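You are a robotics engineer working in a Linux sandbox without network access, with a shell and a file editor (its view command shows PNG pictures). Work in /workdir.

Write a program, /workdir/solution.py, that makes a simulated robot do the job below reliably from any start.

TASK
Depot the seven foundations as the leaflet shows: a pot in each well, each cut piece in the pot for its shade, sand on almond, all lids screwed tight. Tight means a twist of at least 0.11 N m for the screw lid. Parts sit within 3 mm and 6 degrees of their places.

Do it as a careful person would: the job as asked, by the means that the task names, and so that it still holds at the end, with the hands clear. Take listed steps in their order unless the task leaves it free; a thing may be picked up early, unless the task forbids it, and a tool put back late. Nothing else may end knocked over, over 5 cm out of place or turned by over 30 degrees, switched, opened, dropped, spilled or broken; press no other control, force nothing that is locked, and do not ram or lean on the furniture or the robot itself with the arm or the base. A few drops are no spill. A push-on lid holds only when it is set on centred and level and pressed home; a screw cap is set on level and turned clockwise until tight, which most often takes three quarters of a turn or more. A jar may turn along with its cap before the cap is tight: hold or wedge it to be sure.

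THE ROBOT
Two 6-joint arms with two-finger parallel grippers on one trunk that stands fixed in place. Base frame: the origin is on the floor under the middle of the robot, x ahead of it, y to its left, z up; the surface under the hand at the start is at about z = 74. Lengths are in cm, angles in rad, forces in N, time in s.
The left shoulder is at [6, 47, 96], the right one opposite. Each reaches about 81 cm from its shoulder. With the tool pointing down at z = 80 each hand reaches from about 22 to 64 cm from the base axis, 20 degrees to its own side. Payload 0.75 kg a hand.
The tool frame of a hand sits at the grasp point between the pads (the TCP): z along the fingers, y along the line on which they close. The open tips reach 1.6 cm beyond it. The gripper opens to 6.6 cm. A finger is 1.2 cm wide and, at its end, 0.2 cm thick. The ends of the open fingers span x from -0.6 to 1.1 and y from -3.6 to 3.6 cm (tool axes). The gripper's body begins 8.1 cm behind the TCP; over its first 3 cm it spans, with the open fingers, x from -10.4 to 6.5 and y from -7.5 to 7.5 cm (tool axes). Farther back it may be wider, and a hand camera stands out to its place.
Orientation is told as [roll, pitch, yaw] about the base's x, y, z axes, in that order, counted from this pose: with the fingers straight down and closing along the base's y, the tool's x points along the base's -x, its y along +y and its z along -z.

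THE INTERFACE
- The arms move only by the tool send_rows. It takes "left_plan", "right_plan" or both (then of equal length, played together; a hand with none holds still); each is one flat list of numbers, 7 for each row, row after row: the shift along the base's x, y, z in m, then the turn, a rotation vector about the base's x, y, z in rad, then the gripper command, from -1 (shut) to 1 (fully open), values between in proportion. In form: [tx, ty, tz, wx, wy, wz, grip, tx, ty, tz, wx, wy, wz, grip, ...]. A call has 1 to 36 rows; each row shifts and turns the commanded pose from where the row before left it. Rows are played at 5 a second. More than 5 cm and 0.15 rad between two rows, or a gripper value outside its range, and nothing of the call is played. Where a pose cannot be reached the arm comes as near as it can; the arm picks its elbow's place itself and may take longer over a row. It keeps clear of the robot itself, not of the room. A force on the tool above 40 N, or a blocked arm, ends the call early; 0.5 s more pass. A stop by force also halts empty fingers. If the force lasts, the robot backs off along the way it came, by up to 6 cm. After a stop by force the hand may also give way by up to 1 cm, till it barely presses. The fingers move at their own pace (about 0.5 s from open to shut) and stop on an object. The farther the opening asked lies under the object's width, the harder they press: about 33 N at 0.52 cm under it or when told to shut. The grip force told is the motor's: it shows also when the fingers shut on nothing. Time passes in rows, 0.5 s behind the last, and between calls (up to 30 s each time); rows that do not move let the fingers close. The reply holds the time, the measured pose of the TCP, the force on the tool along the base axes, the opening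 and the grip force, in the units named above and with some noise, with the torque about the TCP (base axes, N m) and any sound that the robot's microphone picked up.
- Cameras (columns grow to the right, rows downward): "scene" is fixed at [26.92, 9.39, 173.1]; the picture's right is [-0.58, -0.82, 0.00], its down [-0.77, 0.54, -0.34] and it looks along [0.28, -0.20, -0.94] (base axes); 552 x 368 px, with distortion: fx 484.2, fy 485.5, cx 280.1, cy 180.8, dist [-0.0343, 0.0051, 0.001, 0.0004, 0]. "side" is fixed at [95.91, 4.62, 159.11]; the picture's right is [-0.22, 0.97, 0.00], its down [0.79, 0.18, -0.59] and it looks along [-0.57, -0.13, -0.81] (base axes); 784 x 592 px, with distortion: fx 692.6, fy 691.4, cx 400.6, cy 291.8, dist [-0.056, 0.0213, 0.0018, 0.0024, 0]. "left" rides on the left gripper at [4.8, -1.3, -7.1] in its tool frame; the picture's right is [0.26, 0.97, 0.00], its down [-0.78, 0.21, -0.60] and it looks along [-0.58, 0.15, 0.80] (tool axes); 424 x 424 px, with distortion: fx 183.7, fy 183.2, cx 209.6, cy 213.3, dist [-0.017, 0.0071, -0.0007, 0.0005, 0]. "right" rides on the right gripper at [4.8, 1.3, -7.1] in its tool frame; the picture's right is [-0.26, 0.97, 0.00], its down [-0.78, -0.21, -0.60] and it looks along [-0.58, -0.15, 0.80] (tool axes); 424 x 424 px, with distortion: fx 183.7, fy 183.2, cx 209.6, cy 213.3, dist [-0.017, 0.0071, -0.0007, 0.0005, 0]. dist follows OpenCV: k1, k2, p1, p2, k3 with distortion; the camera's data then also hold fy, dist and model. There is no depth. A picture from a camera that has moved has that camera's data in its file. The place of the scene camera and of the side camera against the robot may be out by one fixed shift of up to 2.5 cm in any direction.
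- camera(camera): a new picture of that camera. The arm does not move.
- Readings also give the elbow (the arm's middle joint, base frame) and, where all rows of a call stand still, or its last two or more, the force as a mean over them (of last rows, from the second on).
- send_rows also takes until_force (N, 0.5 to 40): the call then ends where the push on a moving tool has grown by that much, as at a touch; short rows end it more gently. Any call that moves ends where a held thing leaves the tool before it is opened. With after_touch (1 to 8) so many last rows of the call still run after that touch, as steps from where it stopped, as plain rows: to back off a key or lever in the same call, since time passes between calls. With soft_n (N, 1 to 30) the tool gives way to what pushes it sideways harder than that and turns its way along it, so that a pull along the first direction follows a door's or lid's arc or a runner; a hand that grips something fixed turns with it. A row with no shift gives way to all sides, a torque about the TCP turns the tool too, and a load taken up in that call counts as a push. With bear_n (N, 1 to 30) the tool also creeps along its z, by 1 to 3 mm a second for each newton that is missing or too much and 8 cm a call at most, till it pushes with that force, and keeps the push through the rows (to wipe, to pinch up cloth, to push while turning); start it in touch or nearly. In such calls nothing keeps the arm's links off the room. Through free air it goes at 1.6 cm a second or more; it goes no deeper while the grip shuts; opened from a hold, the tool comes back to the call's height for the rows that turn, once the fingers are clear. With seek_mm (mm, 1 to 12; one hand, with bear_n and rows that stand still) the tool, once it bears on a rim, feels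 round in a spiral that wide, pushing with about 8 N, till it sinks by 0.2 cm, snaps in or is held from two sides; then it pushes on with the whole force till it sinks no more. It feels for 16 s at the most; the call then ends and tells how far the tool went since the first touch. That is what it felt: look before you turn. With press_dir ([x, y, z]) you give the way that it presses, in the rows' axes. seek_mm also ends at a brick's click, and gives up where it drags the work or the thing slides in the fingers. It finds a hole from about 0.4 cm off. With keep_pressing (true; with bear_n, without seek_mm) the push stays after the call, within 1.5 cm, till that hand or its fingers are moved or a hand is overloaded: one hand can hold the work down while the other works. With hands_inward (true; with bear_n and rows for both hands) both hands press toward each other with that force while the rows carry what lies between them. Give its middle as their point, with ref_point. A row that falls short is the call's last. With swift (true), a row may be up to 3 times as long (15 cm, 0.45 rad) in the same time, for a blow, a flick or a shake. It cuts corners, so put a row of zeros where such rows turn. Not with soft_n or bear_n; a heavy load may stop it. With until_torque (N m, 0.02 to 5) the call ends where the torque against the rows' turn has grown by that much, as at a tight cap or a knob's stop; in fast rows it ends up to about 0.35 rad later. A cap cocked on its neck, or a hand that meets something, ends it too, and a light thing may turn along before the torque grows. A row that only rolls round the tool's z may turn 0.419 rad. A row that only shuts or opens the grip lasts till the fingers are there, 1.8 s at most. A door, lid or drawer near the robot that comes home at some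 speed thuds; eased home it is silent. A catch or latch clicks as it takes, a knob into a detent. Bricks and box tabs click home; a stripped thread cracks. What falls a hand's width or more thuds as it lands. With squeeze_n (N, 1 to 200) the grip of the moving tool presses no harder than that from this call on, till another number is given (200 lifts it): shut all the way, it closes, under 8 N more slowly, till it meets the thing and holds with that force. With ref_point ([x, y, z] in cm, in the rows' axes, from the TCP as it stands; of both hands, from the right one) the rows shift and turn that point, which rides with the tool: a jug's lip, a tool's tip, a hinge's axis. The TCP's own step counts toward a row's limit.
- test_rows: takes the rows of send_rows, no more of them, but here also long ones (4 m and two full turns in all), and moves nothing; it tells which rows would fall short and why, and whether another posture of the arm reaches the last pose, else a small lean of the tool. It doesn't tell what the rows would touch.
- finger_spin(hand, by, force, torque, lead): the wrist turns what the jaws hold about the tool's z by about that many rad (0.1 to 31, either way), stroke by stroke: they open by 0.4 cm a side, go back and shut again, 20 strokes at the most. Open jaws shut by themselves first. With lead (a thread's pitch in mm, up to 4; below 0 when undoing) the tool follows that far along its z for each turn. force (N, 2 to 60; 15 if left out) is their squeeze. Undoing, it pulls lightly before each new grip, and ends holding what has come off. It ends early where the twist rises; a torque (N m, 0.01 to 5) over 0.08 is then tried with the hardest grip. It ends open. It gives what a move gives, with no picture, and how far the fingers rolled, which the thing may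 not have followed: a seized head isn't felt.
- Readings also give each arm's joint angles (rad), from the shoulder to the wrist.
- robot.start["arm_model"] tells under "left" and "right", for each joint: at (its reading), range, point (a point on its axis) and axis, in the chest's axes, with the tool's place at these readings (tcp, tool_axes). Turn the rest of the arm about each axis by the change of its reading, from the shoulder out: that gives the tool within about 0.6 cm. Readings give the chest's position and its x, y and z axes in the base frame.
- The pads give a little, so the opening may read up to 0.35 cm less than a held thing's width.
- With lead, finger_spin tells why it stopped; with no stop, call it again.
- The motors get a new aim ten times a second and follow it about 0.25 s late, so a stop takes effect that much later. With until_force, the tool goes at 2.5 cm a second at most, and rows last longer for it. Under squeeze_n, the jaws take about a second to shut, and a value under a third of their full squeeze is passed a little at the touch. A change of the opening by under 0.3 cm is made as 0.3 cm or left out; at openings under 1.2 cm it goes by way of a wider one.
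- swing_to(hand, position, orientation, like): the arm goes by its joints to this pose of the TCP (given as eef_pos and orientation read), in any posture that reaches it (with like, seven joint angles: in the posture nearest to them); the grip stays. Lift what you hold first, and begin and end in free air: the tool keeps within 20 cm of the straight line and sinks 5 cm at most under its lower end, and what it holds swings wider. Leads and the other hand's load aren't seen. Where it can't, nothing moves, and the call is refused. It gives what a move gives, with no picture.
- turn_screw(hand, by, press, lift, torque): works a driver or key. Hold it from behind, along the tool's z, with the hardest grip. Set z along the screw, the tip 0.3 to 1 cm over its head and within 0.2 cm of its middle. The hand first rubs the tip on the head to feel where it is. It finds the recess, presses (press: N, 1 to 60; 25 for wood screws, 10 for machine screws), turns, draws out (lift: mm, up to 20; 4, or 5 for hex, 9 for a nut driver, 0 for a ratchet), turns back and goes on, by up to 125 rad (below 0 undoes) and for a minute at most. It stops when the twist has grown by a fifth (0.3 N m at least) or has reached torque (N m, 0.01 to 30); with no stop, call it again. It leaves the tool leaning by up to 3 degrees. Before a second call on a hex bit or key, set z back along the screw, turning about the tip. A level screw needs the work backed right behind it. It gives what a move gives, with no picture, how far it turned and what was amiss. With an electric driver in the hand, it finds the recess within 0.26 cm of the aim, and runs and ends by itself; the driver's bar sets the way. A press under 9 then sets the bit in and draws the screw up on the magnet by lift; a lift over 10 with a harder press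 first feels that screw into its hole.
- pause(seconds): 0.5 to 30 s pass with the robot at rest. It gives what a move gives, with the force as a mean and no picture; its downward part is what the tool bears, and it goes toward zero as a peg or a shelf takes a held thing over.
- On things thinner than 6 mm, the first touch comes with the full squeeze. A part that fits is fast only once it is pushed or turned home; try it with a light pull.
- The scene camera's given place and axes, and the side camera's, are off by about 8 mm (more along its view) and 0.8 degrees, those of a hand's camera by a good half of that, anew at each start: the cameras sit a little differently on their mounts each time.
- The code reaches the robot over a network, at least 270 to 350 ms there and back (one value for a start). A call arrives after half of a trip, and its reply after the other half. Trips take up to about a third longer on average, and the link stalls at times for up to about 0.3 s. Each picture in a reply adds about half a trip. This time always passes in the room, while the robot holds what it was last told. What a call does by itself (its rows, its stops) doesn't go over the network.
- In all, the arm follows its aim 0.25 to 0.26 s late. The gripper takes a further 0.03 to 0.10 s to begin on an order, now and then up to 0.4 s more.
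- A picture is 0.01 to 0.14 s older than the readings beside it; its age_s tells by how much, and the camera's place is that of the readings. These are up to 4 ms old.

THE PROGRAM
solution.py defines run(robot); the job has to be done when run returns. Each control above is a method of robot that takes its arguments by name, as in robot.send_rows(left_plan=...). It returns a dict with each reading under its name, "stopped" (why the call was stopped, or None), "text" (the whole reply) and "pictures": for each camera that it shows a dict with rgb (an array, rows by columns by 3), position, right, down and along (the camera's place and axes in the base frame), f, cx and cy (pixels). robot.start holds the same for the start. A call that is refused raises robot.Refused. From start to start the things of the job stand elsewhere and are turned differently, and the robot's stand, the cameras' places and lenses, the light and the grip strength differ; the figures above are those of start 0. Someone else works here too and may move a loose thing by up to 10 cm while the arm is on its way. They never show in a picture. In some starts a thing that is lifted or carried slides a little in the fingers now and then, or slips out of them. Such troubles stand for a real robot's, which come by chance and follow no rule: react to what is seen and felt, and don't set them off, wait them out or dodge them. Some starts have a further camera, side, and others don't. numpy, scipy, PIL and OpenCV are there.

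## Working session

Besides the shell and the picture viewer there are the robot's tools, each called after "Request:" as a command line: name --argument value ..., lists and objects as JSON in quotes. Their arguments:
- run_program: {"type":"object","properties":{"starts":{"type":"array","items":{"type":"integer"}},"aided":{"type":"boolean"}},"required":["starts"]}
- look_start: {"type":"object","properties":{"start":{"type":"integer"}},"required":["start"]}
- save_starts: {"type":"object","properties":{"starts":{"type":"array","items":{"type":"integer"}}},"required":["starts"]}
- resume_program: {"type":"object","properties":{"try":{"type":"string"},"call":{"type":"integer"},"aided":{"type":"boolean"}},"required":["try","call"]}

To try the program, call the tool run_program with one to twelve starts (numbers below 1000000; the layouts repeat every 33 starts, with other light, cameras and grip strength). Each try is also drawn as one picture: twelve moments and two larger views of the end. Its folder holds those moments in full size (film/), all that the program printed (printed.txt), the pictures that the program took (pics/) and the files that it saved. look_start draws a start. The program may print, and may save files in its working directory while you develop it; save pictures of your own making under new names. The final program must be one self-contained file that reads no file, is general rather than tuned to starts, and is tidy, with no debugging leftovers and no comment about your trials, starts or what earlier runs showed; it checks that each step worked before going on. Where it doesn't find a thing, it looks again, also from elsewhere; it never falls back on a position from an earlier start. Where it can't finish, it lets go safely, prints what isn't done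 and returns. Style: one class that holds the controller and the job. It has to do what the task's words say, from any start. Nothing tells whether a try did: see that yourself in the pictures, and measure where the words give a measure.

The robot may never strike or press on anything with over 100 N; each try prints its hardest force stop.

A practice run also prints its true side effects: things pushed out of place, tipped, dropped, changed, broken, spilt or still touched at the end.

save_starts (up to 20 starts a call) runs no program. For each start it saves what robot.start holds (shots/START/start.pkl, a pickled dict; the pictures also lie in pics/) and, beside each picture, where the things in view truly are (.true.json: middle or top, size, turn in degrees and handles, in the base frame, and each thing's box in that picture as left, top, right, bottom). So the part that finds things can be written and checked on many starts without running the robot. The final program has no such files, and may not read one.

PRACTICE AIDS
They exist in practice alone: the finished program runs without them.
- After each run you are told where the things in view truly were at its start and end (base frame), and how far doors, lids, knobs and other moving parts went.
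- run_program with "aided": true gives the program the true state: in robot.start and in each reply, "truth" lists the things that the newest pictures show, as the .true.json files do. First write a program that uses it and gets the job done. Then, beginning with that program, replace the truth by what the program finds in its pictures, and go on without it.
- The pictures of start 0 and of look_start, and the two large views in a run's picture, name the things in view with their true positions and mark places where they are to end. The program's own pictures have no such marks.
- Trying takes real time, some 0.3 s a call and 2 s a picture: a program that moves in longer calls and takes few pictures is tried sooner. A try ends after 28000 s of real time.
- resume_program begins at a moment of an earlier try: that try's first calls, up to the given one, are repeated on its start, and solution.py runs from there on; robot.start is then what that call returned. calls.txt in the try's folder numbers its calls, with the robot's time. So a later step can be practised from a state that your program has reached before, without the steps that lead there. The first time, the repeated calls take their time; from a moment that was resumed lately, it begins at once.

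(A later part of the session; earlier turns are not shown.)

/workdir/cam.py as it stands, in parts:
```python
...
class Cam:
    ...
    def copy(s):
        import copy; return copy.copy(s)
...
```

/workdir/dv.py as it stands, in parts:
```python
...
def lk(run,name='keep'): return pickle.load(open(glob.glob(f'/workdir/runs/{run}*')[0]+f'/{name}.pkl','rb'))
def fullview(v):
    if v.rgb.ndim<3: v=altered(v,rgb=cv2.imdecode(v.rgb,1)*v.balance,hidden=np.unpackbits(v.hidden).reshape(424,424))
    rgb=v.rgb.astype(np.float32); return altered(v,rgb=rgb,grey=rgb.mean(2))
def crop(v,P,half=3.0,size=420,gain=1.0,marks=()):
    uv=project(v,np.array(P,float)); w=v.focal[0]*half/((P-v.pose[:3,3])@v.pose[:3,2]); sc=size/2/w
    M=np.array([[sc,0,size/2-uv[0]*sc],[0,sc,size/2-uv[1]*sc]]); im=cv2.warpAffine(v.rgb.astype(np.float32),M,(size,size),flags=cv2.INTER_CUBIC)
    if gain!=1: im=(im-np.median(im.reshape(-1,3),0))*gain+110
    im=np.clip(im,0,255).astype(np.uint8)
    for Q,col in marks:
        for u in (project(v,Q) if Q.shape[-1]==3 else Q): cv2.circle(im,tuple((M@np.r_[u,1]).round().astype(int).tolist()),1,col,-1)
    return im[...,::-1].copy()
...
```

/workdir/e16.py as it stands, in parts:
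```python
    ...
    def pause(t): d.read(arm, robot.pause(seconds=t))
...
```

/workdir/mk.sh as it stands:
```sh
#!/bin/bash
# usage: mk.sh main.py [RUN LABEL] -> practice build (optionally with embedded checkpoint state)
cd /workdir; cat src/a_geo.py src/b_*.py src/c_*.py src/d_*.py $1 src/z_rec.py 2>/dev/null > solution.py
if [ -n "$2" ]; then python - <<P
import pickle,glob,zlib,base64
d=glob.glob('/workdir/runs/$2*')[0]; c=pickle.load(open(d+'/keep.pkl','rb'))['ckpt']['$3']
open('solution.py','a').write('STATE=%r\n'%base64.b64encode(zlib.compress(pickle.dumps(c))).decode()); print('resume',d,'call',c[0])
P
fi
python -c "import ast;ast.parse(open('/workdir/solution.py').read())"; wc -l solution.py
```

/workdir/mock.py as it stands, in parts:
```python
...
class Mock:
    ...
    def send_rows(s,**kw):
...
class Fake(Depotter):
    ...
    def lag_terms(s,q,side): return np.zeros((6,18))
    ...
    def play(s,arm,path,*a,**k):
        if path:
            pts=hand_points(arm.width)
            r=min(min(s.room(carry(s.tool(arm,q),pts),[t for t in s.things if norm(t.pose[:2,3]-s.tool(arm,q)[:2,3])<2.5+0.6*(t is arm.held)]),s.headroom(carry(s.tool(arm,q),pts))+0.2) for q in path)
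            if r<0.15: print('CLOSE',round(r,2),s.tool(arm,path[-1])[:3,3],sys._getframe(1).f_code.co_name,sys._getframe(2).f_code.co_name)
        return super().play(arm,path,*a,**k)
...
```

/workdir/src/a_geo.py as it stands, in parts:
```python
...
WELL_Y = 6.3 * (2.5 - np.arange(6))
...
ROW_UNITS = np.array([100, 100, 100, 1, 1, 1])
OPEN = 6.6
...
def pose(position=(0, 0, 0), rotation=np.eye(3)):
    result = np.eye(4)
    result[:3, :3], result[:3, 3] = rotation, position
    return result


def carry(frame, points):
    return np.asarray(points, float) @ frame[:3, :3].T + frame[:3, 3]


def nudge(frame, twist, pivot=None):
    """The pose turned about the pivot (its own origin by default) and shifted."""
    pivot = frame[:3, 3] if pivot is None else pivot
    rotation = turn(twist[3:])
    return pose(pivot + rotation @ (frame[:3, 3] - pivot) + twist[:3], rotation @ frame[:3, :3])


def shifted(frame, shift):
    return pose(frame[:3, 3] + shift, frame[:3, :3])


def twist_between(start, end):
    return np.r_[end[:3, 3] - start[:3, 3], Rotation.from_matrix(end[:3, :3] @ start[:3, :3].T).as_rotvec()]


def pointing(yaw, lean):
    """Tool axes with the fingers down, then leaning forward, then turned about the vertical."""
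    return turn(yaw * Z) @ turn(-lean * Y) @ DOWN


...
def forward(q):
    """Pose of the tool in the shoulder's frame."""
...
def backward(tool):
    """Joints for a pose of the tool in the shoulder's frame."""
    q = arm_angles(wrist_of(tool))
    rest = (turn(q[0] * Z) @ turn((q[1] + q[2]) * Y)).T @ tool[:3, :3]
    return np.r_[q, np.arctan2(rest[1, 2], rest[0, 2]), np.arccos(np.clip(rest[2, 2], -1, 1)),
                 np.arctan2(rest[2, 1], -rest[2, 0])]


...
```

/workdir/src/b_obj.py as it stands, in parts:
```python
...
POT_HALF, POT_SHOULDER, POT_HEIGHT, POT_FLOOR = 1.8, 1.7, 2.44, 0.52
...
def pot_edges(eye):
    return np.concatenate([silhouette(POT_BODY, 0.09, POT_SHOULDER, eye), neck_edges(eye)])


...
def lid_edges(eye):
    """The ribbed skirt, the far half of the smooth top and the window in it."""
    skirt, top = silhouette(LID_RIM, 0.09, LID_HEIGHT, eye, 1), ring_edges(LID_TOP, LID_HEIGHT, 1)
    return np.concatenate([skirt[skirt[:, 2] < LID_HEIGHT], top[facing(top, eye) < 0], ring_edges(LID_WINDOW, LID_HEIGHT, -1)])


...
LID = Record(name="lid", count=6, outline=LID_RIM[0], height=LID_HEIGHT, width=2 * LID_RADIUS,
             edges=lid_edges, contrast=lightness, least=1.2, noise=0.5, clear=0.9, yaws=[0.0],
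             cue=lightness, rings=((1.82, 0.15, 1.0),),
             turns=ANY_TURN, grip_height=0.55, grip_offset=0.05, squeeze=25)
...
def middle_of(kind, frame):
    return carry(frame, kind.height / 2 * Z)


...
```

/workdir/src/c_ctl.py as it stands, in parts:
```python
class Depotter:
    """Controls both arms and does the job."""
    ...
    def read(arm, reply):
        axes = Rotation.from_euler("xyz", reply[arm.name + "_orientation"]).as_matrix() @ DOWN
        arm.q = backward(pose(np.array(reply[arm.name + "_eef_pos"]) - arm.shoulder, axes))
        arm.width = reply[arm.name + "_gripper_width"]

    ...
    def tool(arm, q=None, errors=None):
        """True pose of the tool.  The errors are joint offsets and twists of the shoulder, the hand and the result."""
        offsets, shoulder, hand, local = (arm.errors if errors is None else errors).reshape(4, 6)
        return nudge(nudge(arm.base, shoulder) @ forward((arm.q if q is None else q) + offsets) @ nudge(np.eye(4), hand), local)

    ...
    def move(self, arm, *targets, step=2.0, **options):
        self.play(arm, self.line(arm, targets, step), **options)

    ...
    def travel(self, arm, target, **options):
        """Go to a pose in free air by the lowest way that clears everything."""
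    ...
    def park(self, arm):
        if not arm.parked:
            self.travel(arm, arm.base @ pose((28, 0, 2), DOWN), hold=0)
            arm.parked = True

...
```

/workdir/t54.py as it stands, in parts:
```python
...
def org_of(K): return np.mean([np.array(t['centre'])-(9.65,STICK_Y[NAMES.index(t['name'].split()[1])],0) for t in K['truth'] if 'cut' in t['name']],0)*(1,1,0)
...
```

```bash
cd /workdir && cat > t55.py <<'E'
from t54 import *
# settle history before given hover notes
def show(run,well,which=0):
    K=lk(run); L=lk(run,'log'); N=K['notes']; org=org_of(K); c=0
    for j,(l,v,k,T,n) in enumerate(N):
        if l!='hover' or np.abs(WELL_Y-v.extra[1,3]).argmin()!=well: continue
        if c!=which: c+=1; continue
        c+=1
        n0=N[j-1][4]; print('##',run,well,v.arm,'lean',round(np.degrees(np.arccos(-v.tool[2,2]))))
        st={s[0]:s for s in K['stat'] if s[1]=='settle'}
        for m in range(n0,n+4):
            name,kw,r=L[m-1]
            if name=='camera':
                tr=r.get('truth') or []; c0=org[:2]+(0,WELL_Y[well]); print(m,'camera',[(t['name'][-9:],(np.array(t['centre'])-np.r_[c0,0]).round(2).tolist(),t['tilt']) for t in tr if norm(np.array(t['centre'][:2])-c0)<2.5]); 
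            else: print(m,np.array(r[v.arm+'_eef_pos']),np.array(r[v.arm+'_ft_force']).round(0),r[v.arm+'_gripper_width'],'row z',round(sum(kw[v.arm+'_plan'][2::7])*1000,1),end=' ')
            if m in st: print('   err',st[m][3][:3]*10,st[m][3][3:5]*1000,st[m][4])
            elif name!='camera': print()
if __name__=='__main__':
    for a in sys.argv[1:]:
        r,w=a.split(':'); show(r,int(w))
E
python t55.py 026_start103:1 026_start110:4 026_start111:2 026_start105:3
```

```text
## 026_start103 1 right lean 25
403 camera [('quare pot', [0.15, -0.05, 76.4], 0), ('nut piece', [0.15, -0.15, 76.2], 0)]
   err [-0.62  0.32 -3.24] [-4.32  7.65] [0, 1, 2, 3, 4, 5]
404 [48.26  2.8  79.28] [ -8. -10.   1.] 3.56 row z -2.4    err [ 0.21 -0.19  0.8 ] [-0.09 -2.12] [2, 3, 4, 5]
405 [48.43  2.85 79.53] [5. 6. 0.] 3.56 row z 9.0    err [-1.59 -0.65 -1.74] [1.   3.21] [2, 3, 4, 5]
406 [48.29  2.72 79.33] [ 1.  1. -0.] 3.56 row z -1.0    err [-0.17  0.7   0.36] [ 4.55 -3.1 ] [3, 4, 5]
407 [48.28  2.71 79.34] [ 0.  0. -1.] 3.56 row z 1.8    err [-0.07  0.8   0.26] [ 4.55 -3.1 ] [3, 4, 5]
408 [48.28  2.72 79.36] [ 1.  2. -0.] 3.56 row z 0.1    err [-0.07  0.7   0.06] [ 4.54 -3.11] [3, 4, 5]
409 [48.29  2.73 79.38] [ 0.  0. -2.] 3.56 row z 0.2    err [-0.17  0.61 -0.14] [ 4.54 -3.11] [3, 4, 5]
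410 [48.28  2.74 79.39] [-2. -3. -0.] 3.56 row z 0.2    err [-0.09  0.48 -2.27] [ 3.72 -1.09] [2, 3, 4, 5]
411 [48.29  2.77 79.42] [-0. -3. -0.] 3.56 row z -3.1    err [-0.19  0.19 -2.57] [ 3.7  -1.09] [2, 3, 4, 5]
412 [48.3   2.78 79.43] [-1. -2. -0.] 3.56 row z 0.0    err [-0.31  0.06 -2.69] [2.28 0.31] [2, 3, 4, 5]
413 [48.34  2.85 79.39] [ 4.  7. -0.] 3.56 row z 0.0    err [-0.75 -0.7  -2.35] [-1.31  3.82] [2, 3, 4, 5]
414 [48.34  2.86 79.38] [ 0. -0.  0.] 3.56 row z 0.0    err [-0.75 -0.8  -2.25] [-1.31  3.81] [2, 3, 4, 5]
415 [48.34  2.86 79.39] [ 0. -0. -0.] 3.56 row z 0.0    err [-0.75 -0.79 -2.35] [-1.32  3.81] [2, 3, 4, 5]
416 [48.34  2.87 79.4 ] [-0. -0. -0.] 3.56 row z 0.0    err [-0.75 -0.89 -2.45] [-1.32  3.81] [2, 3, 4, 5]
417 [48.34  2.87 79.4 ] [-0.  1. -0.] 3.56 row z 0.0    err [-0.75 -0.89 -2.45] [-1.32  3.81] [2, 3, 4, 5]
418 [48.34  2.88 79.41] [-1. -0. -1.] 3.56 row z 0.0    err [-0.75 -0.99 -2.55] [-1.33  3.81] [2, 3, 4, 5]
419 [48.34  2.88 79.41] [ 0.  0. -0.] 3.56 row z 0.0    err [-0.75 -0.99 -2.55] [-1.33  3.81] [2, 3, 4, 5]
420 [48.34  2.88 79.42] [-0.  0. -1.] 3.56 row z 0.0    err [-0.75 -0.99 -2.65] [-1.33  3.81] [2, 3, 4, 5]
421 [48.34  2.88 79.42] [ 0. -1. -1.] 3.56 row z 0.0    err [-0.75 -0.99 -2.65] [-1.33  3.81] [2, 3, 4, 5]
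422 [48.34  2.89 79.43] [-1.  0. -0.] 3.56 row z 0.0 
423 camera [('quare pot', [0.15, -0.05, 76.4], 0), ('nut piece', [0.15, -0.05, 76.2], 0)]
424 [48.35  2.9  79.44] [ 0. -0. -1.] 4.36 row z 4.1 
425 camera [('quare pot', [0.65, -0.15, 77.1], 12), ('nut piece', [0.25, -0.45, 76.9], 12)]
426 [48.3   2.91 81.12] [ 1.  1. -4.] 4.36 row z 30.1 
## 026_start110 4 right lean 1
690 camera [('quare pot', [0.05, 0.15, 76.4], 0), ('ney piece', [0.05, 0.15, 76.2], 0), ('screw lid', [0.15, 0.05, 78.2], 0)]
   err [-0.28  0.18 -0.72] [ 2.01 -3.04] [2, 3, 4, 5]
691 [ 48.15 -14.87  79.83] [-0. -0.  1.] 3.63 row z 6.7    err [ 0.25  0.41 -2.62] [ 3.62 -5.42] [2, 3, 4, 5]
692 [ 48.35 -14.7   79.78] [6. 4. 4.] 3.63 row z -2.2    err [-1.92 -1.48 -2.08] [-6.56  4.79] [2, 3, 4, 5]
693 [ 48.33 -14.72  79.79] [1. 1. 1.] 3.63 row z 0.1    err [-1.73 -1.25 -2.17] [-4.9   5.91] [2, 3, 4, 5]
694 [ 48.32 -14.73  79.79] [1. 1. 0.] 3.63 row z 0.0    err [-1.65 -1.13 -2.17] [-3.23  7.02] [2, 3, 4, 5]
695 [ 48.32 -14.74  79.79] [ 1.  1. -0.] 3.63 row z 0.0    err [-1.65 -1.02 -2.17] [-3.25  7.05] [2, 3, 4, 5]
696 [ 48.31 -14.73  79.78] [7. 4. 2.] 3.63 row z 0.0    err [-1.54 -1.15 -2.07] [-4.92  5.97] [2, 3, 4, 5]
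697 [ 48.31 -14.73  79.78] [5. 4. 2.] 3.63 row z 0.0    err [-1.54 -1.16 -2.07] [-4.91  5.97] [2, 3, 4, 5]
698 [ 48.3  -14.73  79.78] [4. 3. 1.] 3.63 row z 0.0    err [-1.44 -1.16 -2.07] [-4.91  5.97] [2, 3, 4, 5]
699 [ 48.29 -14.74  79.78] [4. 3. 2.] 3.63 row z 0.0    err [-1.34 -1.06 -2.07] [-4.91  5.98] [2, 3, 4, 5]
700 [ 48.29 -14.74  79.78] [4. 3. 0.] 3.63 row z 0.0    err [-1.34 -1.06 -2.07] [-4.91  5.98] [2, 3, 4, 5]
701 [ 48.28 -14.75  79.78] [4. 3. 0.] 3.63 row z 0.0    err [-1.24 -0.96 -2.06] [-4.91  5.98] [2, 3, 4, 5]
702 [ 48.27 -14.75  79.78] [4. 3. 1.] 3.63 row z 0.0    err [-1.14 -0.96 -2.06] [-4.91  5.99] [2, 3, 4, 5]
703 [ 48.27 -14.76  79.78] [3. 2. 1.] 3.63 row z 0.0 
704 camera [('quare pot', [0.05, 0.05, 76.4], 0), ('ney piece', [0.05, 0.05, 76.2], 0), ('screw lid', [0.25, 0.25, 78.1], 0)]
705 [ 48.28 -14.77  79.79] [ 0. -1. -1.] 4.41 row z 3.4 
706 camera [('quare pot', [-0.45, -0.35, 77.2], 132), ('ney piece', [0.95, -0.55, 75.7], 180)]
707 [ 48.25 -14.79  81.76] [ 1.  0. -4.] 4.41 row z 30.0 
## 026_start111 2 right lean 1
524 camera [('quare pot', [0.15, 0.05, 76.4], 0), ('ber piece', [0.05, -0.05, 76.2], 0), ('screw lid', [0.15, 0.05, 78.5], 0)]
   err [-0.4   0.53 -3.81] [ 2.93 -2.95] [2, 3, 4, 5]
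525 [48.07 -7.11 79.68] [ 7.  6. -1.] 3.6 row z -11.5    err [ 0.27  0.04 -2.59] [-1.14 -1.56] [2, 3, 4, 5]
526 [48.09 -7.08 79.67] [2. 1. 0.] 3.6 row z -1.9    err [ 0.06 -0.27 -2.48] [-1.85 -0.85] [2, 3, 4, 5]
527 [48.12 -7.09 79.68] [-7. -6.  0.] 3.6 row z 0.0    err [-0.27 -0.17 -2.57] [-2.66 -0.04] [2, 3, 4, 5]
528 [48.18 -6.96 79.65] [ 4.  5. -0.] 3.6 row z 0.0    err [-0.94 -1.58 -2.25] [-9.01  3.4 ] [2, 3, 4, 5]
529 [48.15 -7.01 79.65] [3. 2. 1.] 3.6 row z 0.0    err [-0.6  -1.04 -2.25] [-5.42  1.38] [2, 3, 4, 5]
530 [48.19 -6.99 79.64] [6. 4. 1.] 3.6 row z 0.0    err [-1.03 -1.28 -2.15] [-8.28  2.78] [2, 3, 4, 5]
531 [48.18 -6.99 79.63] [7. 8. 2.] 3.6 row z 0.0    err [-0.96 -1.27 -2.03] [-7.59  4.92] [2, 3, 4, 5]
532 [48.18 -7.   79.63] [7. 6. 2.] 3.6 row z 0.1    err [-0.96 -1.17 -2.03] [-7.59  4.93] [2, 3, 4, 5]
533 [48.17 -7.01 79.63] [6. 6. 1.] 3.6 row z -0.1    err [-0.86 -1.07 -2.03] [-7.58  4.94] [2, 3, 4, 5]
534 [48.18 -7.03 79.63] [8. 8. 2.] 3.6 row z 0.1    err [-0.96 -0.87 -2.03] [-7.58  4.95] [2, 3, 4, 5]
535 [48.18 -7.04 79.59] [8. 7. 2.] 3.6 row z -0.1    err [-0.96 -0.77 -1.63] [-7.58  4.97] [2, 3, 4, 5]
536 [48.18 -7.05 79.59] [8. 7. 1.] 3.6 row z 0.0    err [-0.96 -0.67 -1.63] [-7.58  4.98] [2, 3, 4, 5]
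537 [48.17 -7.06 79.59] [7. 7. 1.] 3.6 row z 0.0 
538 camera [('quare pot', [0.05, -0.05, 76.4], 0), ('ber piece', [-0.05, -0.05, 76.2], 0), ('screw lid', [0.15, 0.15, 78.1], 1)]
539 [48.08 -7.01 79.61] [ 2.  2. -2.] 4.38 row z 3.0 
540 camera [('quare pot', [0.15, -0.05, 76.4], 0), ('ber piece', [0.55, -0.15, 76.6], 90)]
541 [48.06 -7.06 81.47] [ 3.  2. -3.] 4.38 row z 30.1 
## 026_start105 3 right lean 1
563 camera [('quare pot', [0.05, -0.15, 76.4], 0), ('fee piece', [0.05, -0.05, 76.2], 0), ('screw lid', [0.05, -0.15, 78.3], 0)]
   err [ 0.65  1.17 -1.14] [ 6.79 -8.48] [2, 3, 4, 5]
564 [48.24 -8.63 79.58] [6. 6. 0.] 3.6 row z 6.5    err [ 0.26 -0.56 -1.74] [-2.5  -3.61] [2, 3, 4, 5]
565 [48.2  -8.72 79.36] [ 4.  4. -1.] 3.6 row z -1.6    err [0.67 0.38 0.48] [ 0.34 -3.32] [2, 3, 4, 5]
566 [48.36 -8.6  79.61] [-1. -0. -0.] 3.6 row z 3.7    err [-1.01 -0.91 -2.  ] [-5.46  0.91] [2, 3, 4, 5]
567 [48.24 -8.75 79.19] [10.  9.  2.] 3.6 row z -3.7    err [0.23 0.66 2.23] [-1.13 -0.09] [2, 3, 4, 5]
568 [48.27 -8.72 79.51] [-6. -5. -1.] 3.6 row z 3.7    err [-0.02  0.38 -0.95] [ 1.74 -2.75] [2, 3, 4, 5]
569 [48.24 -8.68 79.52] [ 1.  1. -1.] 3.6 row z -3.7    err [ 0.25 -0.06 -1.05] [-1.12 -1.35] [2, 3, 4, 5]
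570 [48.26 -8.7  79.52] [ 3.  3. -0.] 3.6 row z 0.1    err [ 0.04  0.15 -1.05] [-0.44 -0.61] [2, 3, 4, 5]
571 [48.26 -8.71 79.51] [3. 2. 0.] 3.6 row z -0.1    err [ 0.04  0.25 -0.95] [-0.44 -0.6 ] [2, 3, 4, 5]
572 [48.26 -8.71 79.5 ] [6. 5. 0.] 3.6 row z 0.0    err [ 0.04  0.25 -0.85] [-0.44 -0.59] [2, 3, 4, 5]
573 [48.25 -8.72 79.49] [ 4.  4. -0.] 3.6 row z 0.0    err [ 0.14  0.35 -0.75] [-0.43 -0.58] [2, 3, 4, 5]
574 [48.25 -8.72 79.48] [4. 4. 1.] 3.6 row z 0.0    err [ 0.14  0.35 -0.64] [-0.43 -0.58] [2, 3, 4, 5]
575 [48.25 -8.73 79.48] [4. 4. 0.] 3.6 row z 0.0    err [ 0.14  0.45 -0.64] [-0.43 -0.57] [2, 3, 4, 5]
576 [48.24 -8.73 79.47] [3. 3. 0.] 3.6 row z 0.0 
577 camera [('quare pot', [0.05, -0.05, 76.7], 0), ('fee piece', [-0.05, 0.35, 76.4], 0), ('screw lid', [0.05, -0.05, 78.0], 0)]
578 [48.22 -8.78 79.48] [-4. -4. -2.] 4.39 row z 2.4 
579 camera [('quare pot', [0.05, -0.15, 76.4], 0), ('fee piece', [-0.05, 0.25, 76.2], 0), ('screw lid', [0.05, -0.15, 77.8], 0)]
580 [48.17 -8.8  81.36] [ 2.  2. -4.] 4.39 row z 30.4 
```

```bash
cd /workdir && cat > t56.py <<'E'
from t54 import *
# truth of held lid against estimates, at 'hold' (near neck) / 'hover' / 'rest' notes
R={'hold':[], 'hover':[], 'rest':[], 'tight':[]}
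for d in sorted(glob.glob(f'runs/{sys.argv[1]}*')):
    run=d.split('/')[1]; K=lk(run); org=org_of(K); N=K['notes']
    for j,(l,v,k,T,n) in enumerate(N):
        if k!='lid' or l not in R: continue
        i=np.abs(WELL_Y-T[1,3]).argmin(); c0=org[:2]+(0,WELL_Y[i])
        if norm(T[:2,3]-(0,WELL_Y[i]))>0.6: continue
        lid=[t for t in v.truth if 'lid' in t['name'] and norm(np.array(t['centre'][:2])-c0)<1]; pot=[t for t in v.truth if 'pot' in t['name'] and norm(np.array(t['centre'][:2])-c0)<1]
        if not lid or not pot or pot[0]['tilt']>2: continue
        top=next(N[m][1].extra for m in list(range(j,len(N)))+[0] if N[m][0]=='hover') if l in('hold','hover') else next(N[m][1].extra for m in range(j,0,-1) if N[m][0]=='hover')
        if abs(top[1,3]-WELL_Y[i])>1: continue
        e=(v.pose[:3,3]-top[:3,3])*(1,1,0); u=e/norm(e); w=np.cross(Z,u)
        est=middle_of(LID,T)-top[:3,3]*(1,1,0); tr=np.array(lid[0]['centre'])-np.array(pot[0]['centre'])*(1,1,0); dd=(est-tr)*10
        R[l].append((dd@u,dd@w,dd[2],est[2],tr[2],pot[0]['centre'][2],np.degrees(np.arccos(-v.tool[2,2])),int(run[-3:]),v.arm=='left',lid[0]['foot_top_z'][0],lid[0]['foot_top_z'][1]))
for l,r in R.items():
    if not r: continue
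    r=np.array(r); print(l,len(r),'mean',r[:,:3].mean(0),'sd',r[:,:3].std(0))
    for s in np.unique(r[:,7]):
        print('   ',s,[ (len(x),x[:,:3].mean(0).round(1).tolist()) for a in (1,0) for x in [r[(r[:,7]==s)&(r[:,8]==a)]] if len(x)])
r=np.array(R['rest']); print(np.unique(r[:,[4,9,10]],axis=0,return_counts=True))
r=np.array(R['hover']); print(r[np.argsort(r[:,3])][:,[3,4,5,9,10]])
E
python t56.py 026
```

```text
hold 108 mean [0.06 0.1  1.3 ] sd [0.72 0.59 1.1 ]
    101.0 [(9, [-0.1, -0.0, 1.6])]
    102.0 [(9, [0.4, -0.1, 1.3])]
    103.0 [(9, [0.4, 0.1, 1.8])]
    104.0 [(9, [0.3, -0.1, 2.0])]
    105.0 [(9, [0.6, 0.8, 1.4])]
    107.0 [(9, [0.3, 0.3, 1.4])]
    108.0 [(6, [0.1, 0.1, 1.5])]
    110.0 [(9, [0.6, -0.3, 1.7])]
    111.0 [(12, [-0.9, -0.1, -0.1])]
    112.0 [(9, [-0.2, 0.8, 1.3])]
    113.0 [(9, [-0.0, -0.1, 1.1])]
    114.0 [(9, [-0.3, -0.0, 1.2])]
hover 36 mean [0.15 0.07 1.22] sd [0.84 0.59 1.07]
    101.0 [(3, [0.3, 0.2, 1.5])]
    102.0 [(3, [0.3, 0.5, 1.2])]
    103.0 [(3, [0.6, -0.0, 1.7])]
    104.0 [(3, [0.4, -0.0, 1.6])]
    105.0 [(3, [0.4, 0.4, 1.6])]
    107.0 [(3, [0.4, -0.1, 0.9])]
    108.0 [(2, [-1.1, -0.4, 0.8])]
    110.0 [(3, [1.1, 0.3, 1.9])]
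    111.0 [(4, [-0.6, 0.2, 0.0])]
    112.0 [(3, [0.1, -0.1, 1.4])]
    113.0 [(3, [-0.2, -0.1, 0.9])]
    114.0 [(3, [0.1, -0.2, 1.5])]
rest 96 mean [0.39 0.   0.23] sd [0.61 0.42 1.79]
    101.0 [(9, [0.6, -0.0, 0.4])]
    102.0 [(10, [-0.2, -0.1, -0.0])]
    103.0 [(9, [0.8, -0.1, 0.1])]
    104.0 [(9, [0.7, -0.0, 1.5])]
    105.0 [(9, [0.5, -0.0, 0.0])]
    107.0 [(9, [0.3, 0.1, 0.1])]
    108.0 [(3, [0.4, 0.2, 0.9])]
    110.0 [(3, [0.8, -0.3, 1.5])]
    111.0 [(8, [0.4, 0.1, -1.0])]
    112.0 [(9, [0.1, 0.1, -0.4])]
    113.0 [(9, [0.4, 0.2, 0.9])]
    114.0 [(9, [0.2, -0.0, -0.0])]
(array([[77.5, 76.9, 78. ],
       [77.6, 77. , 78.1],
       [77.8, 77.2, 78.3],
       [78.1, 77.6, 78.7]]), array([31,  1, 62,  2]))
[[78.04 77.9  76.4  77.3  78.5 ]
 [78.08 78.   76.4  77.5  78.6 ]
 [78.09 77.9  76.4  77.4  78.5 ]
 [78.09 77.9  76.4  77.3  78.5 ]
 [78.1  78.   76.4  77.4  78.6 ]
 [78.1  77.9  76.4  77.4  78.5 ]
 [78.1  78.   76.6  77.4  78.6 ]
 [78.1  77.9  76.5  77.4  78.5 ]
 [78.12 78.   76.4  77.4  78.5 ]
 [78.12 78.   76.4  77.5  78.6 ]
 [78.12 77.9  76.4  77.4  78.5 ]
 [78.12 78.   76.4  77.4  78.5 ]
 [78.13 78.   76.4  77.5  78.6 ]
 [78.13 78.   76.6  77.4  78.6 ]
 [78.14 78.1  76.7  77.4  78.7 ]
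 [78.17 78.   76.4  77.4  78.6 ]
 [78.18 78.1  76.4  77.5  78.6 ]
 [78.18 78.   76.4  77.5  78.6 ]
 [78.19 78.1  76.4  77.5  78.7 ]
 [78.19 78.   76.4  77.3  78.8 ]
 [78.19 78.   76.7  77.5  78.6 ]
 [78.2  78.   76.7  77.4  78.6 ]
 [78.2  78.1  76.4  77.5  78.7 ]
 [78.23 78.1  76.4  77.5  78.7 ]
 [78.25 78.2  76.4  77.6  78.7 ]
 [78.25 78.1  76.4  77.4  78.8 ]
 [78.25 78.1  76.4  77.5  78.7 ]
 [78.26 78.1  76.4  77.5  78.7 ]
 [78.27 78.2  76.4  77.6  78.7 ]
 [78.27 78.3  76.4  77.3  79.3 ]
 [78.28 78.2  76.4  77.6  78.8 ]
 [78.28 78.1  76.4  77.6  78.7 ]
 [78.29 78.2  76.4  77.6  78.8 ]
 [78.29 78.7  76.4  77.4  80.  ]
 [78.31 78.1  76.4  77.5  78.7 ]
 [78.35 78.1  76.4  77.6  78.7 ]]
```

```bash
cd /workdir && cat mont.py && cat > t57.py <<'E'
from t54 import *
# pictures around lid set-on
ims=[]
for a in sys.argv[1:]:
    run,well=a.split(':'); well=int(well); K=lk(run); N=K['notes']
    for j,(l,v,k,T,n) in enumerate(N):
        if l!='hover' or np.abs(WELL_Y-v.extra[1,3]).argmin()!=well: continue
        top=v.extra
        for m in (j-3,j-2,j,j+2):
            l2,v2,k2,T2,n2=N[m]; v2=fullview(v2); eye=v2.pose[:3,3]
            pot=shifted(top,-POT_HEIGHT*Z); pot[:3,:3]=np.eye(3)
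            marks=[(carry(T2,lid_edges(carry(inv(T2),eye))[::2,:3]),(0,255,0)),(carry(pot,pot_edges(carry(inv(pot),eye))[::2,:3]),(255,0,0))]
            ims.append(crop(v2,top[:3,3]+0.3*Z,3.3,400,marks=marks if m!=j else ()))
        break
cv2.imwrite('v/a.png',np.vstack([np.hstack(ims[i:i+4]) for i in range(0,len(ims),4)]))
E
python t57.py 026_start105:5 026_start112:4 026_start104:5
```

```text
import cv2,numpy as np,sys,os
def mont(files,out,cols,scale=1.0,labels=None):
    ims=[]
    for i,f in enumerate(files):
        im=cv2.imread(f) if isinstance(f,str) else f
        if im is None: continue
        im=cv2.resize(im,None,fx=scale,fy=scale,interpolation=cv2.INTER_CUBIC if scale>1 else cv2.INTER_AREA)
        l=labels[i] if labels else (f if isinstance(f,str) else str(i))
        cv2.putText(im,str(l)[-40:],(4,14),0,0.45,(0,0,255),1)
        ims.append(im)
    h=max(i.shape[0] for i in ims); w=max(i.shape[1] for i in ims)
    rows=(len(ims)+cols-1)//cols
    M=np.zeros((rows*h,cols*w,3),np.uint8)
    for k,im in enumerate(ims):
        M[k//cols*h:k//cols*h+im.shape[0],k%cols*w:k%cols*w+im.shape[1]]=im
    cv2.imwrite(out,M)
if __name__=='__main__':
    mont(sys.argv[4:],sys.argv[1],int(sys.argv[2]),float(sys.argv[3]))
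```

View /workdir/v/a.png

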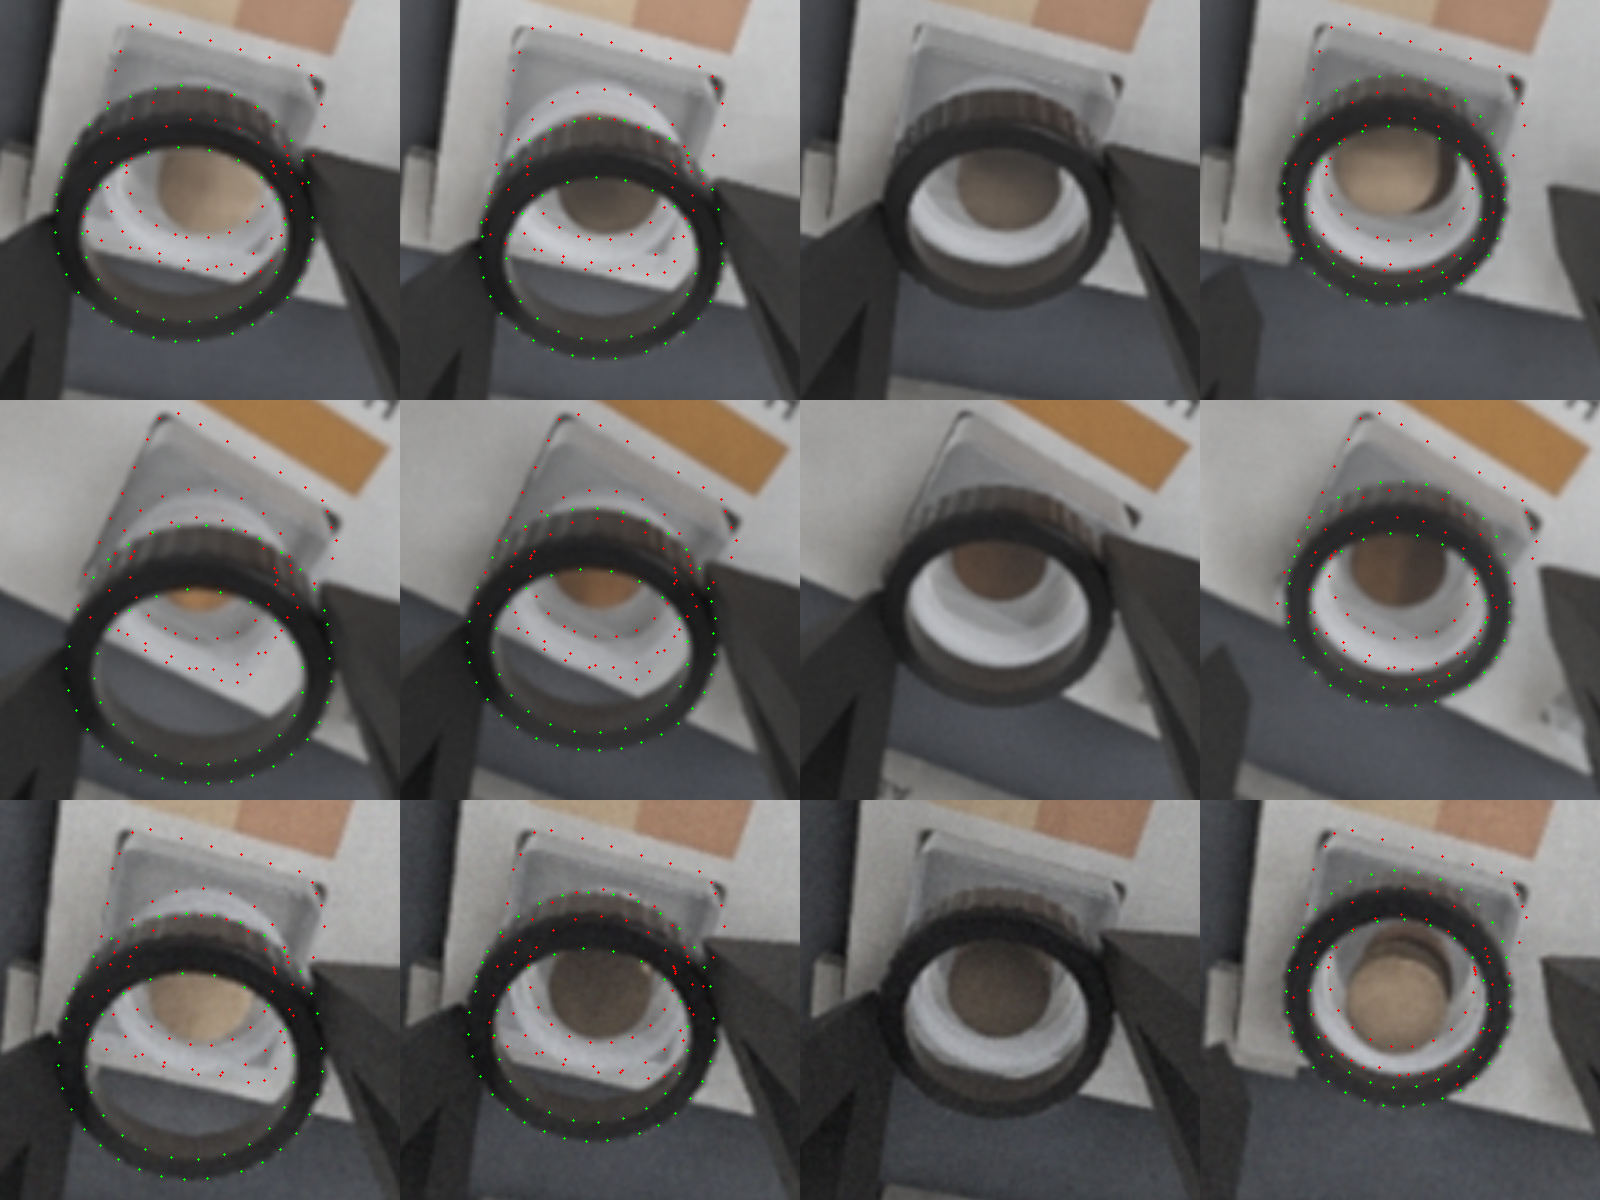

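```bash
cd /workdir && sed -n '/checkpoint pieces/,/lid9/p' runs/026_start105/out.txt | head -70; cat > t58.py <<'E'
from t54 import *
R=[]
for d in sorted(glob.glob(f'runs/{sys.argv[1]}*')):
    run=d.split('/')[1]; K=lk(run); N=K['notes']
    for j,(l,v,k,T,n) in enumerate(N):
        if l=='hold' and k=='lid' and N[j+1][0]=='hover':
            g=inv(v.tool)@v.extra; h=inv(v.tool)@T
            R.append((*((middle_of(LID,h)-middle_of(LID,g))*10),*(twist_between(g,h)[3:5]*1000),np.degrees(np.arccos(-v.tool[2,2])),int(run[-3:]),v.arm=='left',v.width))
R=np.array(R); print(R.round(1)); print(np.median(R,0))
E
python t58.py 026
```

```text
== checkpoint pieces 321
pick lid left 0 [-15.    4.6  74.8] call 321
   sight 1.45 [-0.05 -0.02  0.1 ] 136
   grip 3.6 26.2 [ 0.02  0.04 -0.09]
   hold 1.64 [ 0.05 -0.   -0.12  0.    0.   -0.  ] 127 [-0.06  0.05  0.  ]
   under 1.0 15 [-0.02 -0.  ]
   hold 1.69 [ 0.05 -0.01 -0.12  0.01  0.   -0.  ] 122 [ 0.   -0.    0.01]
   under 1.0 4 [ 0.   -0.01]
   hold 1.7 [ 0.05 -0.   -0.11  0.01  0.    0.  ] 128 [-0.02 -0.01 -0.03]
   hover [ 0.04  0.    0.01 -0.   -0.    0.  ] tries 1 12 call 347
   let go [-0.07  0.06  0.01  0.    0.    0.  ] 4.39 0.1
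   rest 1.51 [-0.04  0.03 -0.24  0.    0.  ]
== checkpoint lid16 352
   strokes left 0 1.8 call 352
      0.90:0.04 [-0.02, -0.02, 0.04] [ 0.07 -0.    0.22  0.  ] [-7.  6.  1.] 3.55
      1.80:0.05 [-0.03, 0.04, 0.05] [ 0.09 -0.03  0.18  0.  ] [-3.  2.  4.] 3.55
      2.70:0.04 [0.12, 0.16, 0.03] [ 0.12 -0.11  0.27  0.01] [ 9. -7. -3.] 3.55
      3.60:0.11 [0.0, 0.05, 0.11] [ 0.15 -0.11  0.29  0.01] [ 2. -2. -4.] 3.55
      4.50:0.03 [-0.12, -0.14, 0.04] [ 0.08 -0.05  0.1   0.  ] [-9.  7. -0.] 3.6
      5.30:0.01 [0.03, 0.08, 0.01] [ 0.17 -0.12  0.09  0.  ] [-1.  2.  4.] 3.6
      5.45:0.04 [0.0, 0.03, 0.04] [ 0.16 -0.12  0.11  0.  ] [-6.  5.  2.] 3.6
      5.60:0.03 [0.06, 0.14, 0.03] [ 0.18 -0.12  0.1   0.  ] [ 6. -5.  0.] 3.6
      5.75:0.01 [0.06, 0.24, 0.0] [ 0.17 -0.12  0.1   0.01] [ 9. -8.  2.] 3.6
      5.90:0.11 [0.12, 0.19, 0.1] [ 0.17 -0.11  0.09  0.01] [ 4. -3.  5.] 3.6
      6.05:0.12 [0.01, 0.07, 0.12] [ 0.19 -0.11  0.09  0.01] [ 1. -0.  5.] 3.6
      6.20:0.20 [0.09, 0.24, 0.19] [ 0.18 -0.11  0.09  0.02] [-2.  1.  7.] 3.6
      6.35:0.26 [-0.07, 0.17, 0.26] [ 0.13 -0.09  0.08  0.03] [-1.  0.  6.] 3.6
   screwed 1.45 0.12 0.2643709770510177 call 382
pick lid right 24 [-8.8 -7.1 74.8] call 382
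   sight 1.42 [0.03 0.31 0.11] 156
   grip 3.6 26.3 [-0.1   0.    0.02]
   hold 1.69 [ 0.02  0.   -0.11  0.    0.01 -0.  ] 48 [ 0.13 -0.01 -0.01]
   under 0.62 41 [-0.    0.01]
   hold 1.6 [ 0.01  0.01 -0.08  0.01  0.   -0.01] 48 [ 0.01 -0.01 -0.07]
   under 0.68 28 [ 0. -0.]
   hold 1.67 [ 0.01  0.   -0.1   0.    0.   -0.  ] 47 [ 0.02  0.   -0.06]
   hover [ 0.    0.01  0.01 -0.   -0.   -0.  ] tries 8 10 call 413
   let go [ 0.04  0.06 -0.11  0.   -0.    0.  ] 4.42 0.1
   rest 1.67 [ 0.01 -0.12 -0.28 -0.01 -0.  ]
== checkpoint lid9 418
[[ -1.2   0.   -1.2   3.7  -5.9   0.3 101.    1.    3.6]
 [  0.3  -0.   -0.5  -0.5  -4.8   8.8 101.    1.    3.6]
 [  0.8  -0.   -1.    4.2   6.1   9.5 101.    0.    3.6]
 [ -0.4   0.   -0.5  10.    2.8   0.3 101.    0.    3.6]
 [  0.    0.   -0.2  -0.2 -13.1   0.7 101.    0.    3.6]
 [  0.1   0.1  -0.4   1.4   2.    0.9 101.    0.    3.6]
 [ -0.1  -0.1  -1.6   4.2   3.7   0.2 102.    1.    3.6]
 [  0.2  -0.1  -0.6  -0.3   4.2  12.6 102.    1.    3.6]
 [ -1.1   0.   -0.4   3.7  -1.3   8.4 102.    0.    3.6]
 [  0.1  -0.   -0.3   1.1  -1.9   0.2 102.    0.    3.6]
 [ -0.2  -0.   -0.3  -0.2   1.9   0.7 102.    0.    3.6]
 [ -0.3   0.   -0.4  -0.6   7.8   1.1 102.    0.    3.6]
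 [ -0.2  -0.1  -1.3   1.5   1.3   0.2 103.    1.    3.6]
 [  0.2   0.1  -0.5  -4.5  10.3  25.2 103.    0.    3.6]
 [  0.2   0.1  -0.8  -7.1  14.9  13.  103.    0.    3.6]
 [  0.2   0.1   0.1  -2.1   4.4   0.2 103.    0.    3.6]
 [  0.3   0.1  -0.3  -0.8  11.7   0.7 103.    0.    3.6]
 [  0.5   0.   -0.2  -1.7  12.1   0.5 103.    0.    3.6]
 [  0.2  -0.1  -1.    3.6   5.3   2.8 104.    1.    3.6]
 [  0.5  -0.1  -0.8   1.5  10.6  12.8 104.    0.    3.6]
 [  0.4  -0.1  -1.1   3.9   6.9   0.5 104.    0.    3.6]
 [  0.   -0.   -0.8   3.6  -5.2   0.1 104.    0.    3.6]
 [  0.4  -0.1  -1.1   1.2   2.    0.6 104.    0.    3.6]
 [ -0.   -0.   -0.4  -3.2   3.5   1.  104.    0.    3.6]
 [  0.5  -0.   -1.1   5.    3.    0.3 105.    1.    3.6]
 [  0.1   0.   -1.    4.7   4.6  24.  105.    0.    3.6]
 [ -0.1  -0.    1.   -1.   11.3   8.8 105.    0.    3.6]
 [ -0.1  -0.1  -1.3  -4.3  -0.4   1.4 105.    0.    3.6]
 [ -0.3  -0.   -0.7  -3.1  -2.8   0.8 105.    0.    3.6]
 [  0.6  -0.   -0.1   0.6   2.8   0.6 105.    0.    3.6]
 [  0.   -0.1  -0.9   3.5 -10.3   0.4 107.    1.    3.6]
 [  0.4  -0.   -1.1   3.5   7.   21.1 107.    0.    3.6]
 [ -0.4  -0.1  -0.7   1.9  -3.8   8.5 107.    0.    3.6]
 [ -0.4   0.   -0.5   1.4  -4.1   0.5 107.    0.    3.6]
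 [ -0.6  -0.1  -0.8   1.5   1.6  12.5 107.    0.    3.6]
 [ -0.1  -0.   -0.2   2.3   4.4   0.2 107.    0.    3.6]
 [ -0.   -0.1  -0.9   1.8  -6.5   0.1 108.    1.    3.6]
 [ -0.7   0.   -1.3  -0.5  -9.9   6.3 108.    1.    3.6]
 [  0.4  -0.   -1.3   1.6   6.1   0.7 108.    0.    3.6]
 [  0.    0.   -0.6   3.    3.8   0.6 108.    0.    3.6]
 [  0.2  -0.1  -1.3   0.4 -24.9   1.1 108.    0.    3.6]
 [  0.1  -0.1  -0.7   2.2  12.8   0.2 110.    1.    3.6]
 [  0.5   0.1  -0.8  -0.3  20.   21.4 110.    0.    3.6]
 [ -0.8   0.1  -1.    3.4   9.9  21.3 110.    0.    3.6]
 [ -0.    0.   -0.2   1.9  -2.5   8.9 110.    0.    3.6]
 [  0.8  -0.9   1.    0.1  -9.4   4.5 110.    0.    3.6]
 [ -0.5  -0.   -0.3   2.    2.3   0.3 110.    0.    3.6]
 [ -1.4   0.2  -2.6   5.4  23.3   0.3 110.    0.    3.6]
 [ -0.1  -0.1  -0.8   4.1   7.4   3.5 111.    1.    3.6]
 [  0.5   0.   -0.7  -2.4  11.4  12.1 111.    0.    3.6]
 [  0.4  -0.   -0.4   1.2   6.3   0.3 111.    0.    3.6]
 [  0.3   0.2   0.3  -0.4 -13.3   0.7 111.    0.    3.6]
 [  0.3   0.   -0.9   4.3   0.5   0.9 111.    0.    3.6]
 [  0.2   0.   -0.8  -0.1   3.1   0.9 111.    0.    3.6]
 [ -0.   -0.1  -0.4   2.1   2.4   0.7 111.    0.    3.6]
 [  0.3  -0.1  -1.    2.4   4.4   0.4 112.    1.    3.6]
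 [  0.   -0.1  -0.8   3.3   3.1   6.  112.    1.    3.6]
 [  0.1  -0.2  -0.3   3.2   7.9   9.1 112.    0.    3.6]
 [ -1.5  -0.2  -2.   -0.8  -7.7   0.4 112.    0.    3.6]
 [  0.2  -0.1  -0.5  -2.2  -6.1   0.7 112.    0.    3.6]
 [ -1.5  -0.   -0.1   3.3  -4.4   0.2 112.    0.    3.6]
 [ -0.3  -0.   -0.4   4.3   3.2   0.2 113.    1.    3.6]
 [ -3.    0.2  -2.3   8.2  60.2   3.9 113.    1.    3.6]
 [ -0.2  -0.1  -0.6   2.3  -0.2   8.9 113.    0.    3.6]
 [ -0.3  -0.2  -0.5   2.4 -10.7   0.3 113.    0.    3.6]
 [ -0.2   0.   -0.2   3.9 -15.5   1.1 113.    0.    3.6]
 [  0.8   0.1   0.2   3.7  -2.4   0.3 113.    0.    3.6]
 [  0.4  -0.1  -0.7   3.6   2.9   6.2 114.    1.    3.6]
 [ -0.   -0.1   0.    1.4  -2.1  12.3 114.    0.    3.6]
 [  0.1  -0.1  -0.5  -3.1  -0.5   0.1 114.    0.    3.6]
 [ -0.2  -0.1   0.4   1.8 -11.4   1.  114.    0.    3.6]
 [ -1.1  -0.2  -0.6   3.  -10.4   0.2 114.    0.    3.6]
 [ -1.3  -0.   -0.2   1.3  -4.6   0.2 114.    0.    3.6]]
[  0.04  -0.03  -0.58   1.79   2.42   0.74 108.     0.     3.6 ]
```

```bash
cd /workdir
cat > e18.py <<'E'


TAIL = 3
def main(robot, keep):
    d = Depotter(robot); R = keep['R'] = []
    rng = np.random.default_rng(1)
    def rec(tag, arm):
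        d.read(arm, arm.reply); R.append((tag, arm.name, arm.reply['time_s'], arm.q.copy(), backward(arm.aim), arm.lag.copy(), forward(arm.q)))
    def lead(arm, side, hold=1):
        step = twist_between(arm.aim, forward(arm.q - d.lag_terms(arm.q, np.array(side, float)) @ arm.lag[6:]))
        row = np.round(step / ROW_UNITS, 4); arm.aim = nudge(arm.aim, row * ROW_UNITS); g = 2 * arm.grip / OPEN - 1
        arm.reply = robot.send_rows(**{arm.name + '_plan': [float(v) for v in [*row, g] + [0, 0, 0, 0, 0, 0, g] * hold]})
    def wait(arm, s): arm.reply = robot.pause(seconds=s)
    d.park(d.left); arm = d.right
    for P, lean in (((48, -12, 88), 0), ((48, 0, 88), 0.2)):
        P = pose(P, pointing(0.7, lean))
        d.travel(arm, P, width=3.6)
        for k in range(8):
            d.move(arm, nudge(P, np.r_[rng.normal(0, 1, 3), rng.normal(0, .03, 3)]), hold=2)
        for k, side in enumerate(([0,0,0,0,0,0], [0,.6,0,0,0,0], [0,-.6,0,0,0,0], [0,0,.6,0,0,0], [.6,0,0,0,0,0], [0,0,0,.6,.6,.6], [0,.3,0,0,0,0], [0,.85,0,0,0,0])):
            d.move(arm, nudge(P, np.r_[rng.normal(0, .5, 2), 1, 0, 0, 0]), hold=2); d.move(arm, P, hold=2); rec(('arrive', side), arm)
            lead(arm, side); rec('lead', arm)
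            for s in (2, 2, 4, 8, 16): wait(arm, s); rec('wait', arm)
            for w in (4.4, 3.6):
                d.play(arm, [], then=w, hold=1, free=False); rec('grip', arm)
E
./mk.sh e18.py
```

```text
1495 solution.py
```

Request:
run_program --starts '[34]'

```text
start 34: the program ran to its end; ended at 728 s after 179 calls; force stops 0; side effects: none; picture: runs/027_start34/film.png
truly, at the start (base frame, cm): square pot middle [38.2, 28.5, 75.2], turned 169.0 degrees; square pot middle [55.5, 17.5, 76.0], turned -122.0 degrees; square pot middle [64.1, 27.9, 75.2], turned -36.0 degrees; square pot middle [36.1, -6.5, 76.0], turned -145.0 degrees; square pot middle [33.3, 6.4, 76.0], turned 92.0 degrees; square pot middle [31.2, -26.2, 75.6], turned 103.0 degrees; cut cocoa piece middle [57.6, 9.5, 81.6], turned -90.0 degrees; cut chestnut piece middle [57.6, 4.5, 81.5], turned -90.0 degrees; cut amber piece middle [57.6, -0.5, 81.5], turned -90.0 degrees; cut toffee piece middle [57.6, -5.5, 81.5], turned -90.0 degrees; cut honey piece middle [57.6, -10.5, 81.5], turned -90.0 degrees; cut almond piece middle [57.6, -15.5, 81.5], turned -90.0 degrees; cut sand piece middle [57.6, -20.5, 81.5], turned -90.0 degrees; screw lid middle [60.1, -33.1, 75.1], turned 7.0 degrees; screw lid middle [49.1, -28.1, 75.3], turned 61.0 degrees; screw lid middle [43.2, -29.8, 75.3], turned -90.0 degrees
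truly, at the end (base frame, cm): square pot middle [38.2, 28.5, 75.2], turned 169.0 degrees; square pot middle [55.5, 17.5, 76.0], turned -122.0 degrees; square pot middle [64.1, 27.9, 75.2], turned -36.0 degrees; square pot middle [36.1, -6.5, 76.0], turned -145.0 degrees; square pot middle [33.3, 6.4, 76.0], turned 92.0 degrees; square pot middle [31.2, -26.2, 75.6], turned 103.0 degrees; cut cocoa piece middle [57.6, 9.5, 81.6], turned -90.0 degrees; cut chestnut piece middle [57.6, 4.5, 81.5], turned -90.0 degrees; cut amber piece middle [57.6, -0.5, 81.5], turned -90.0 degrees; cut toffee piece middle [57.6, -5.5, 81.5], turned -90.0 degrees; cut honey piece middle [57.6, -10.5, 81.5], turned -90.0 degrees; cut almond piece middle [57.6, -15.5, 81.5], turned -90.0 degrees; cut sand piece middle [57.6, -20.5, 81.5], turned -90.0 degrees; screw lid middle [60.1, -33.1, 75.1], turned 7.0 degrees; screw lid middle [49.1, -28.1, 75.3], turned 61.0 degrees; screw lid middle [43.2, -29.8, 75.3], turned -90.0 degrees
      SHORT [-0.    0.01 -0.05  0.    0.03  0.  ] [ 1. -1.  1. -1. -1.  1.] call 150
      SHORT [ 0.    0.01 -0.02 -0.    0.02 -0.  ] [ 1. -1.  1. -1. -1.  1.] call 161
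```

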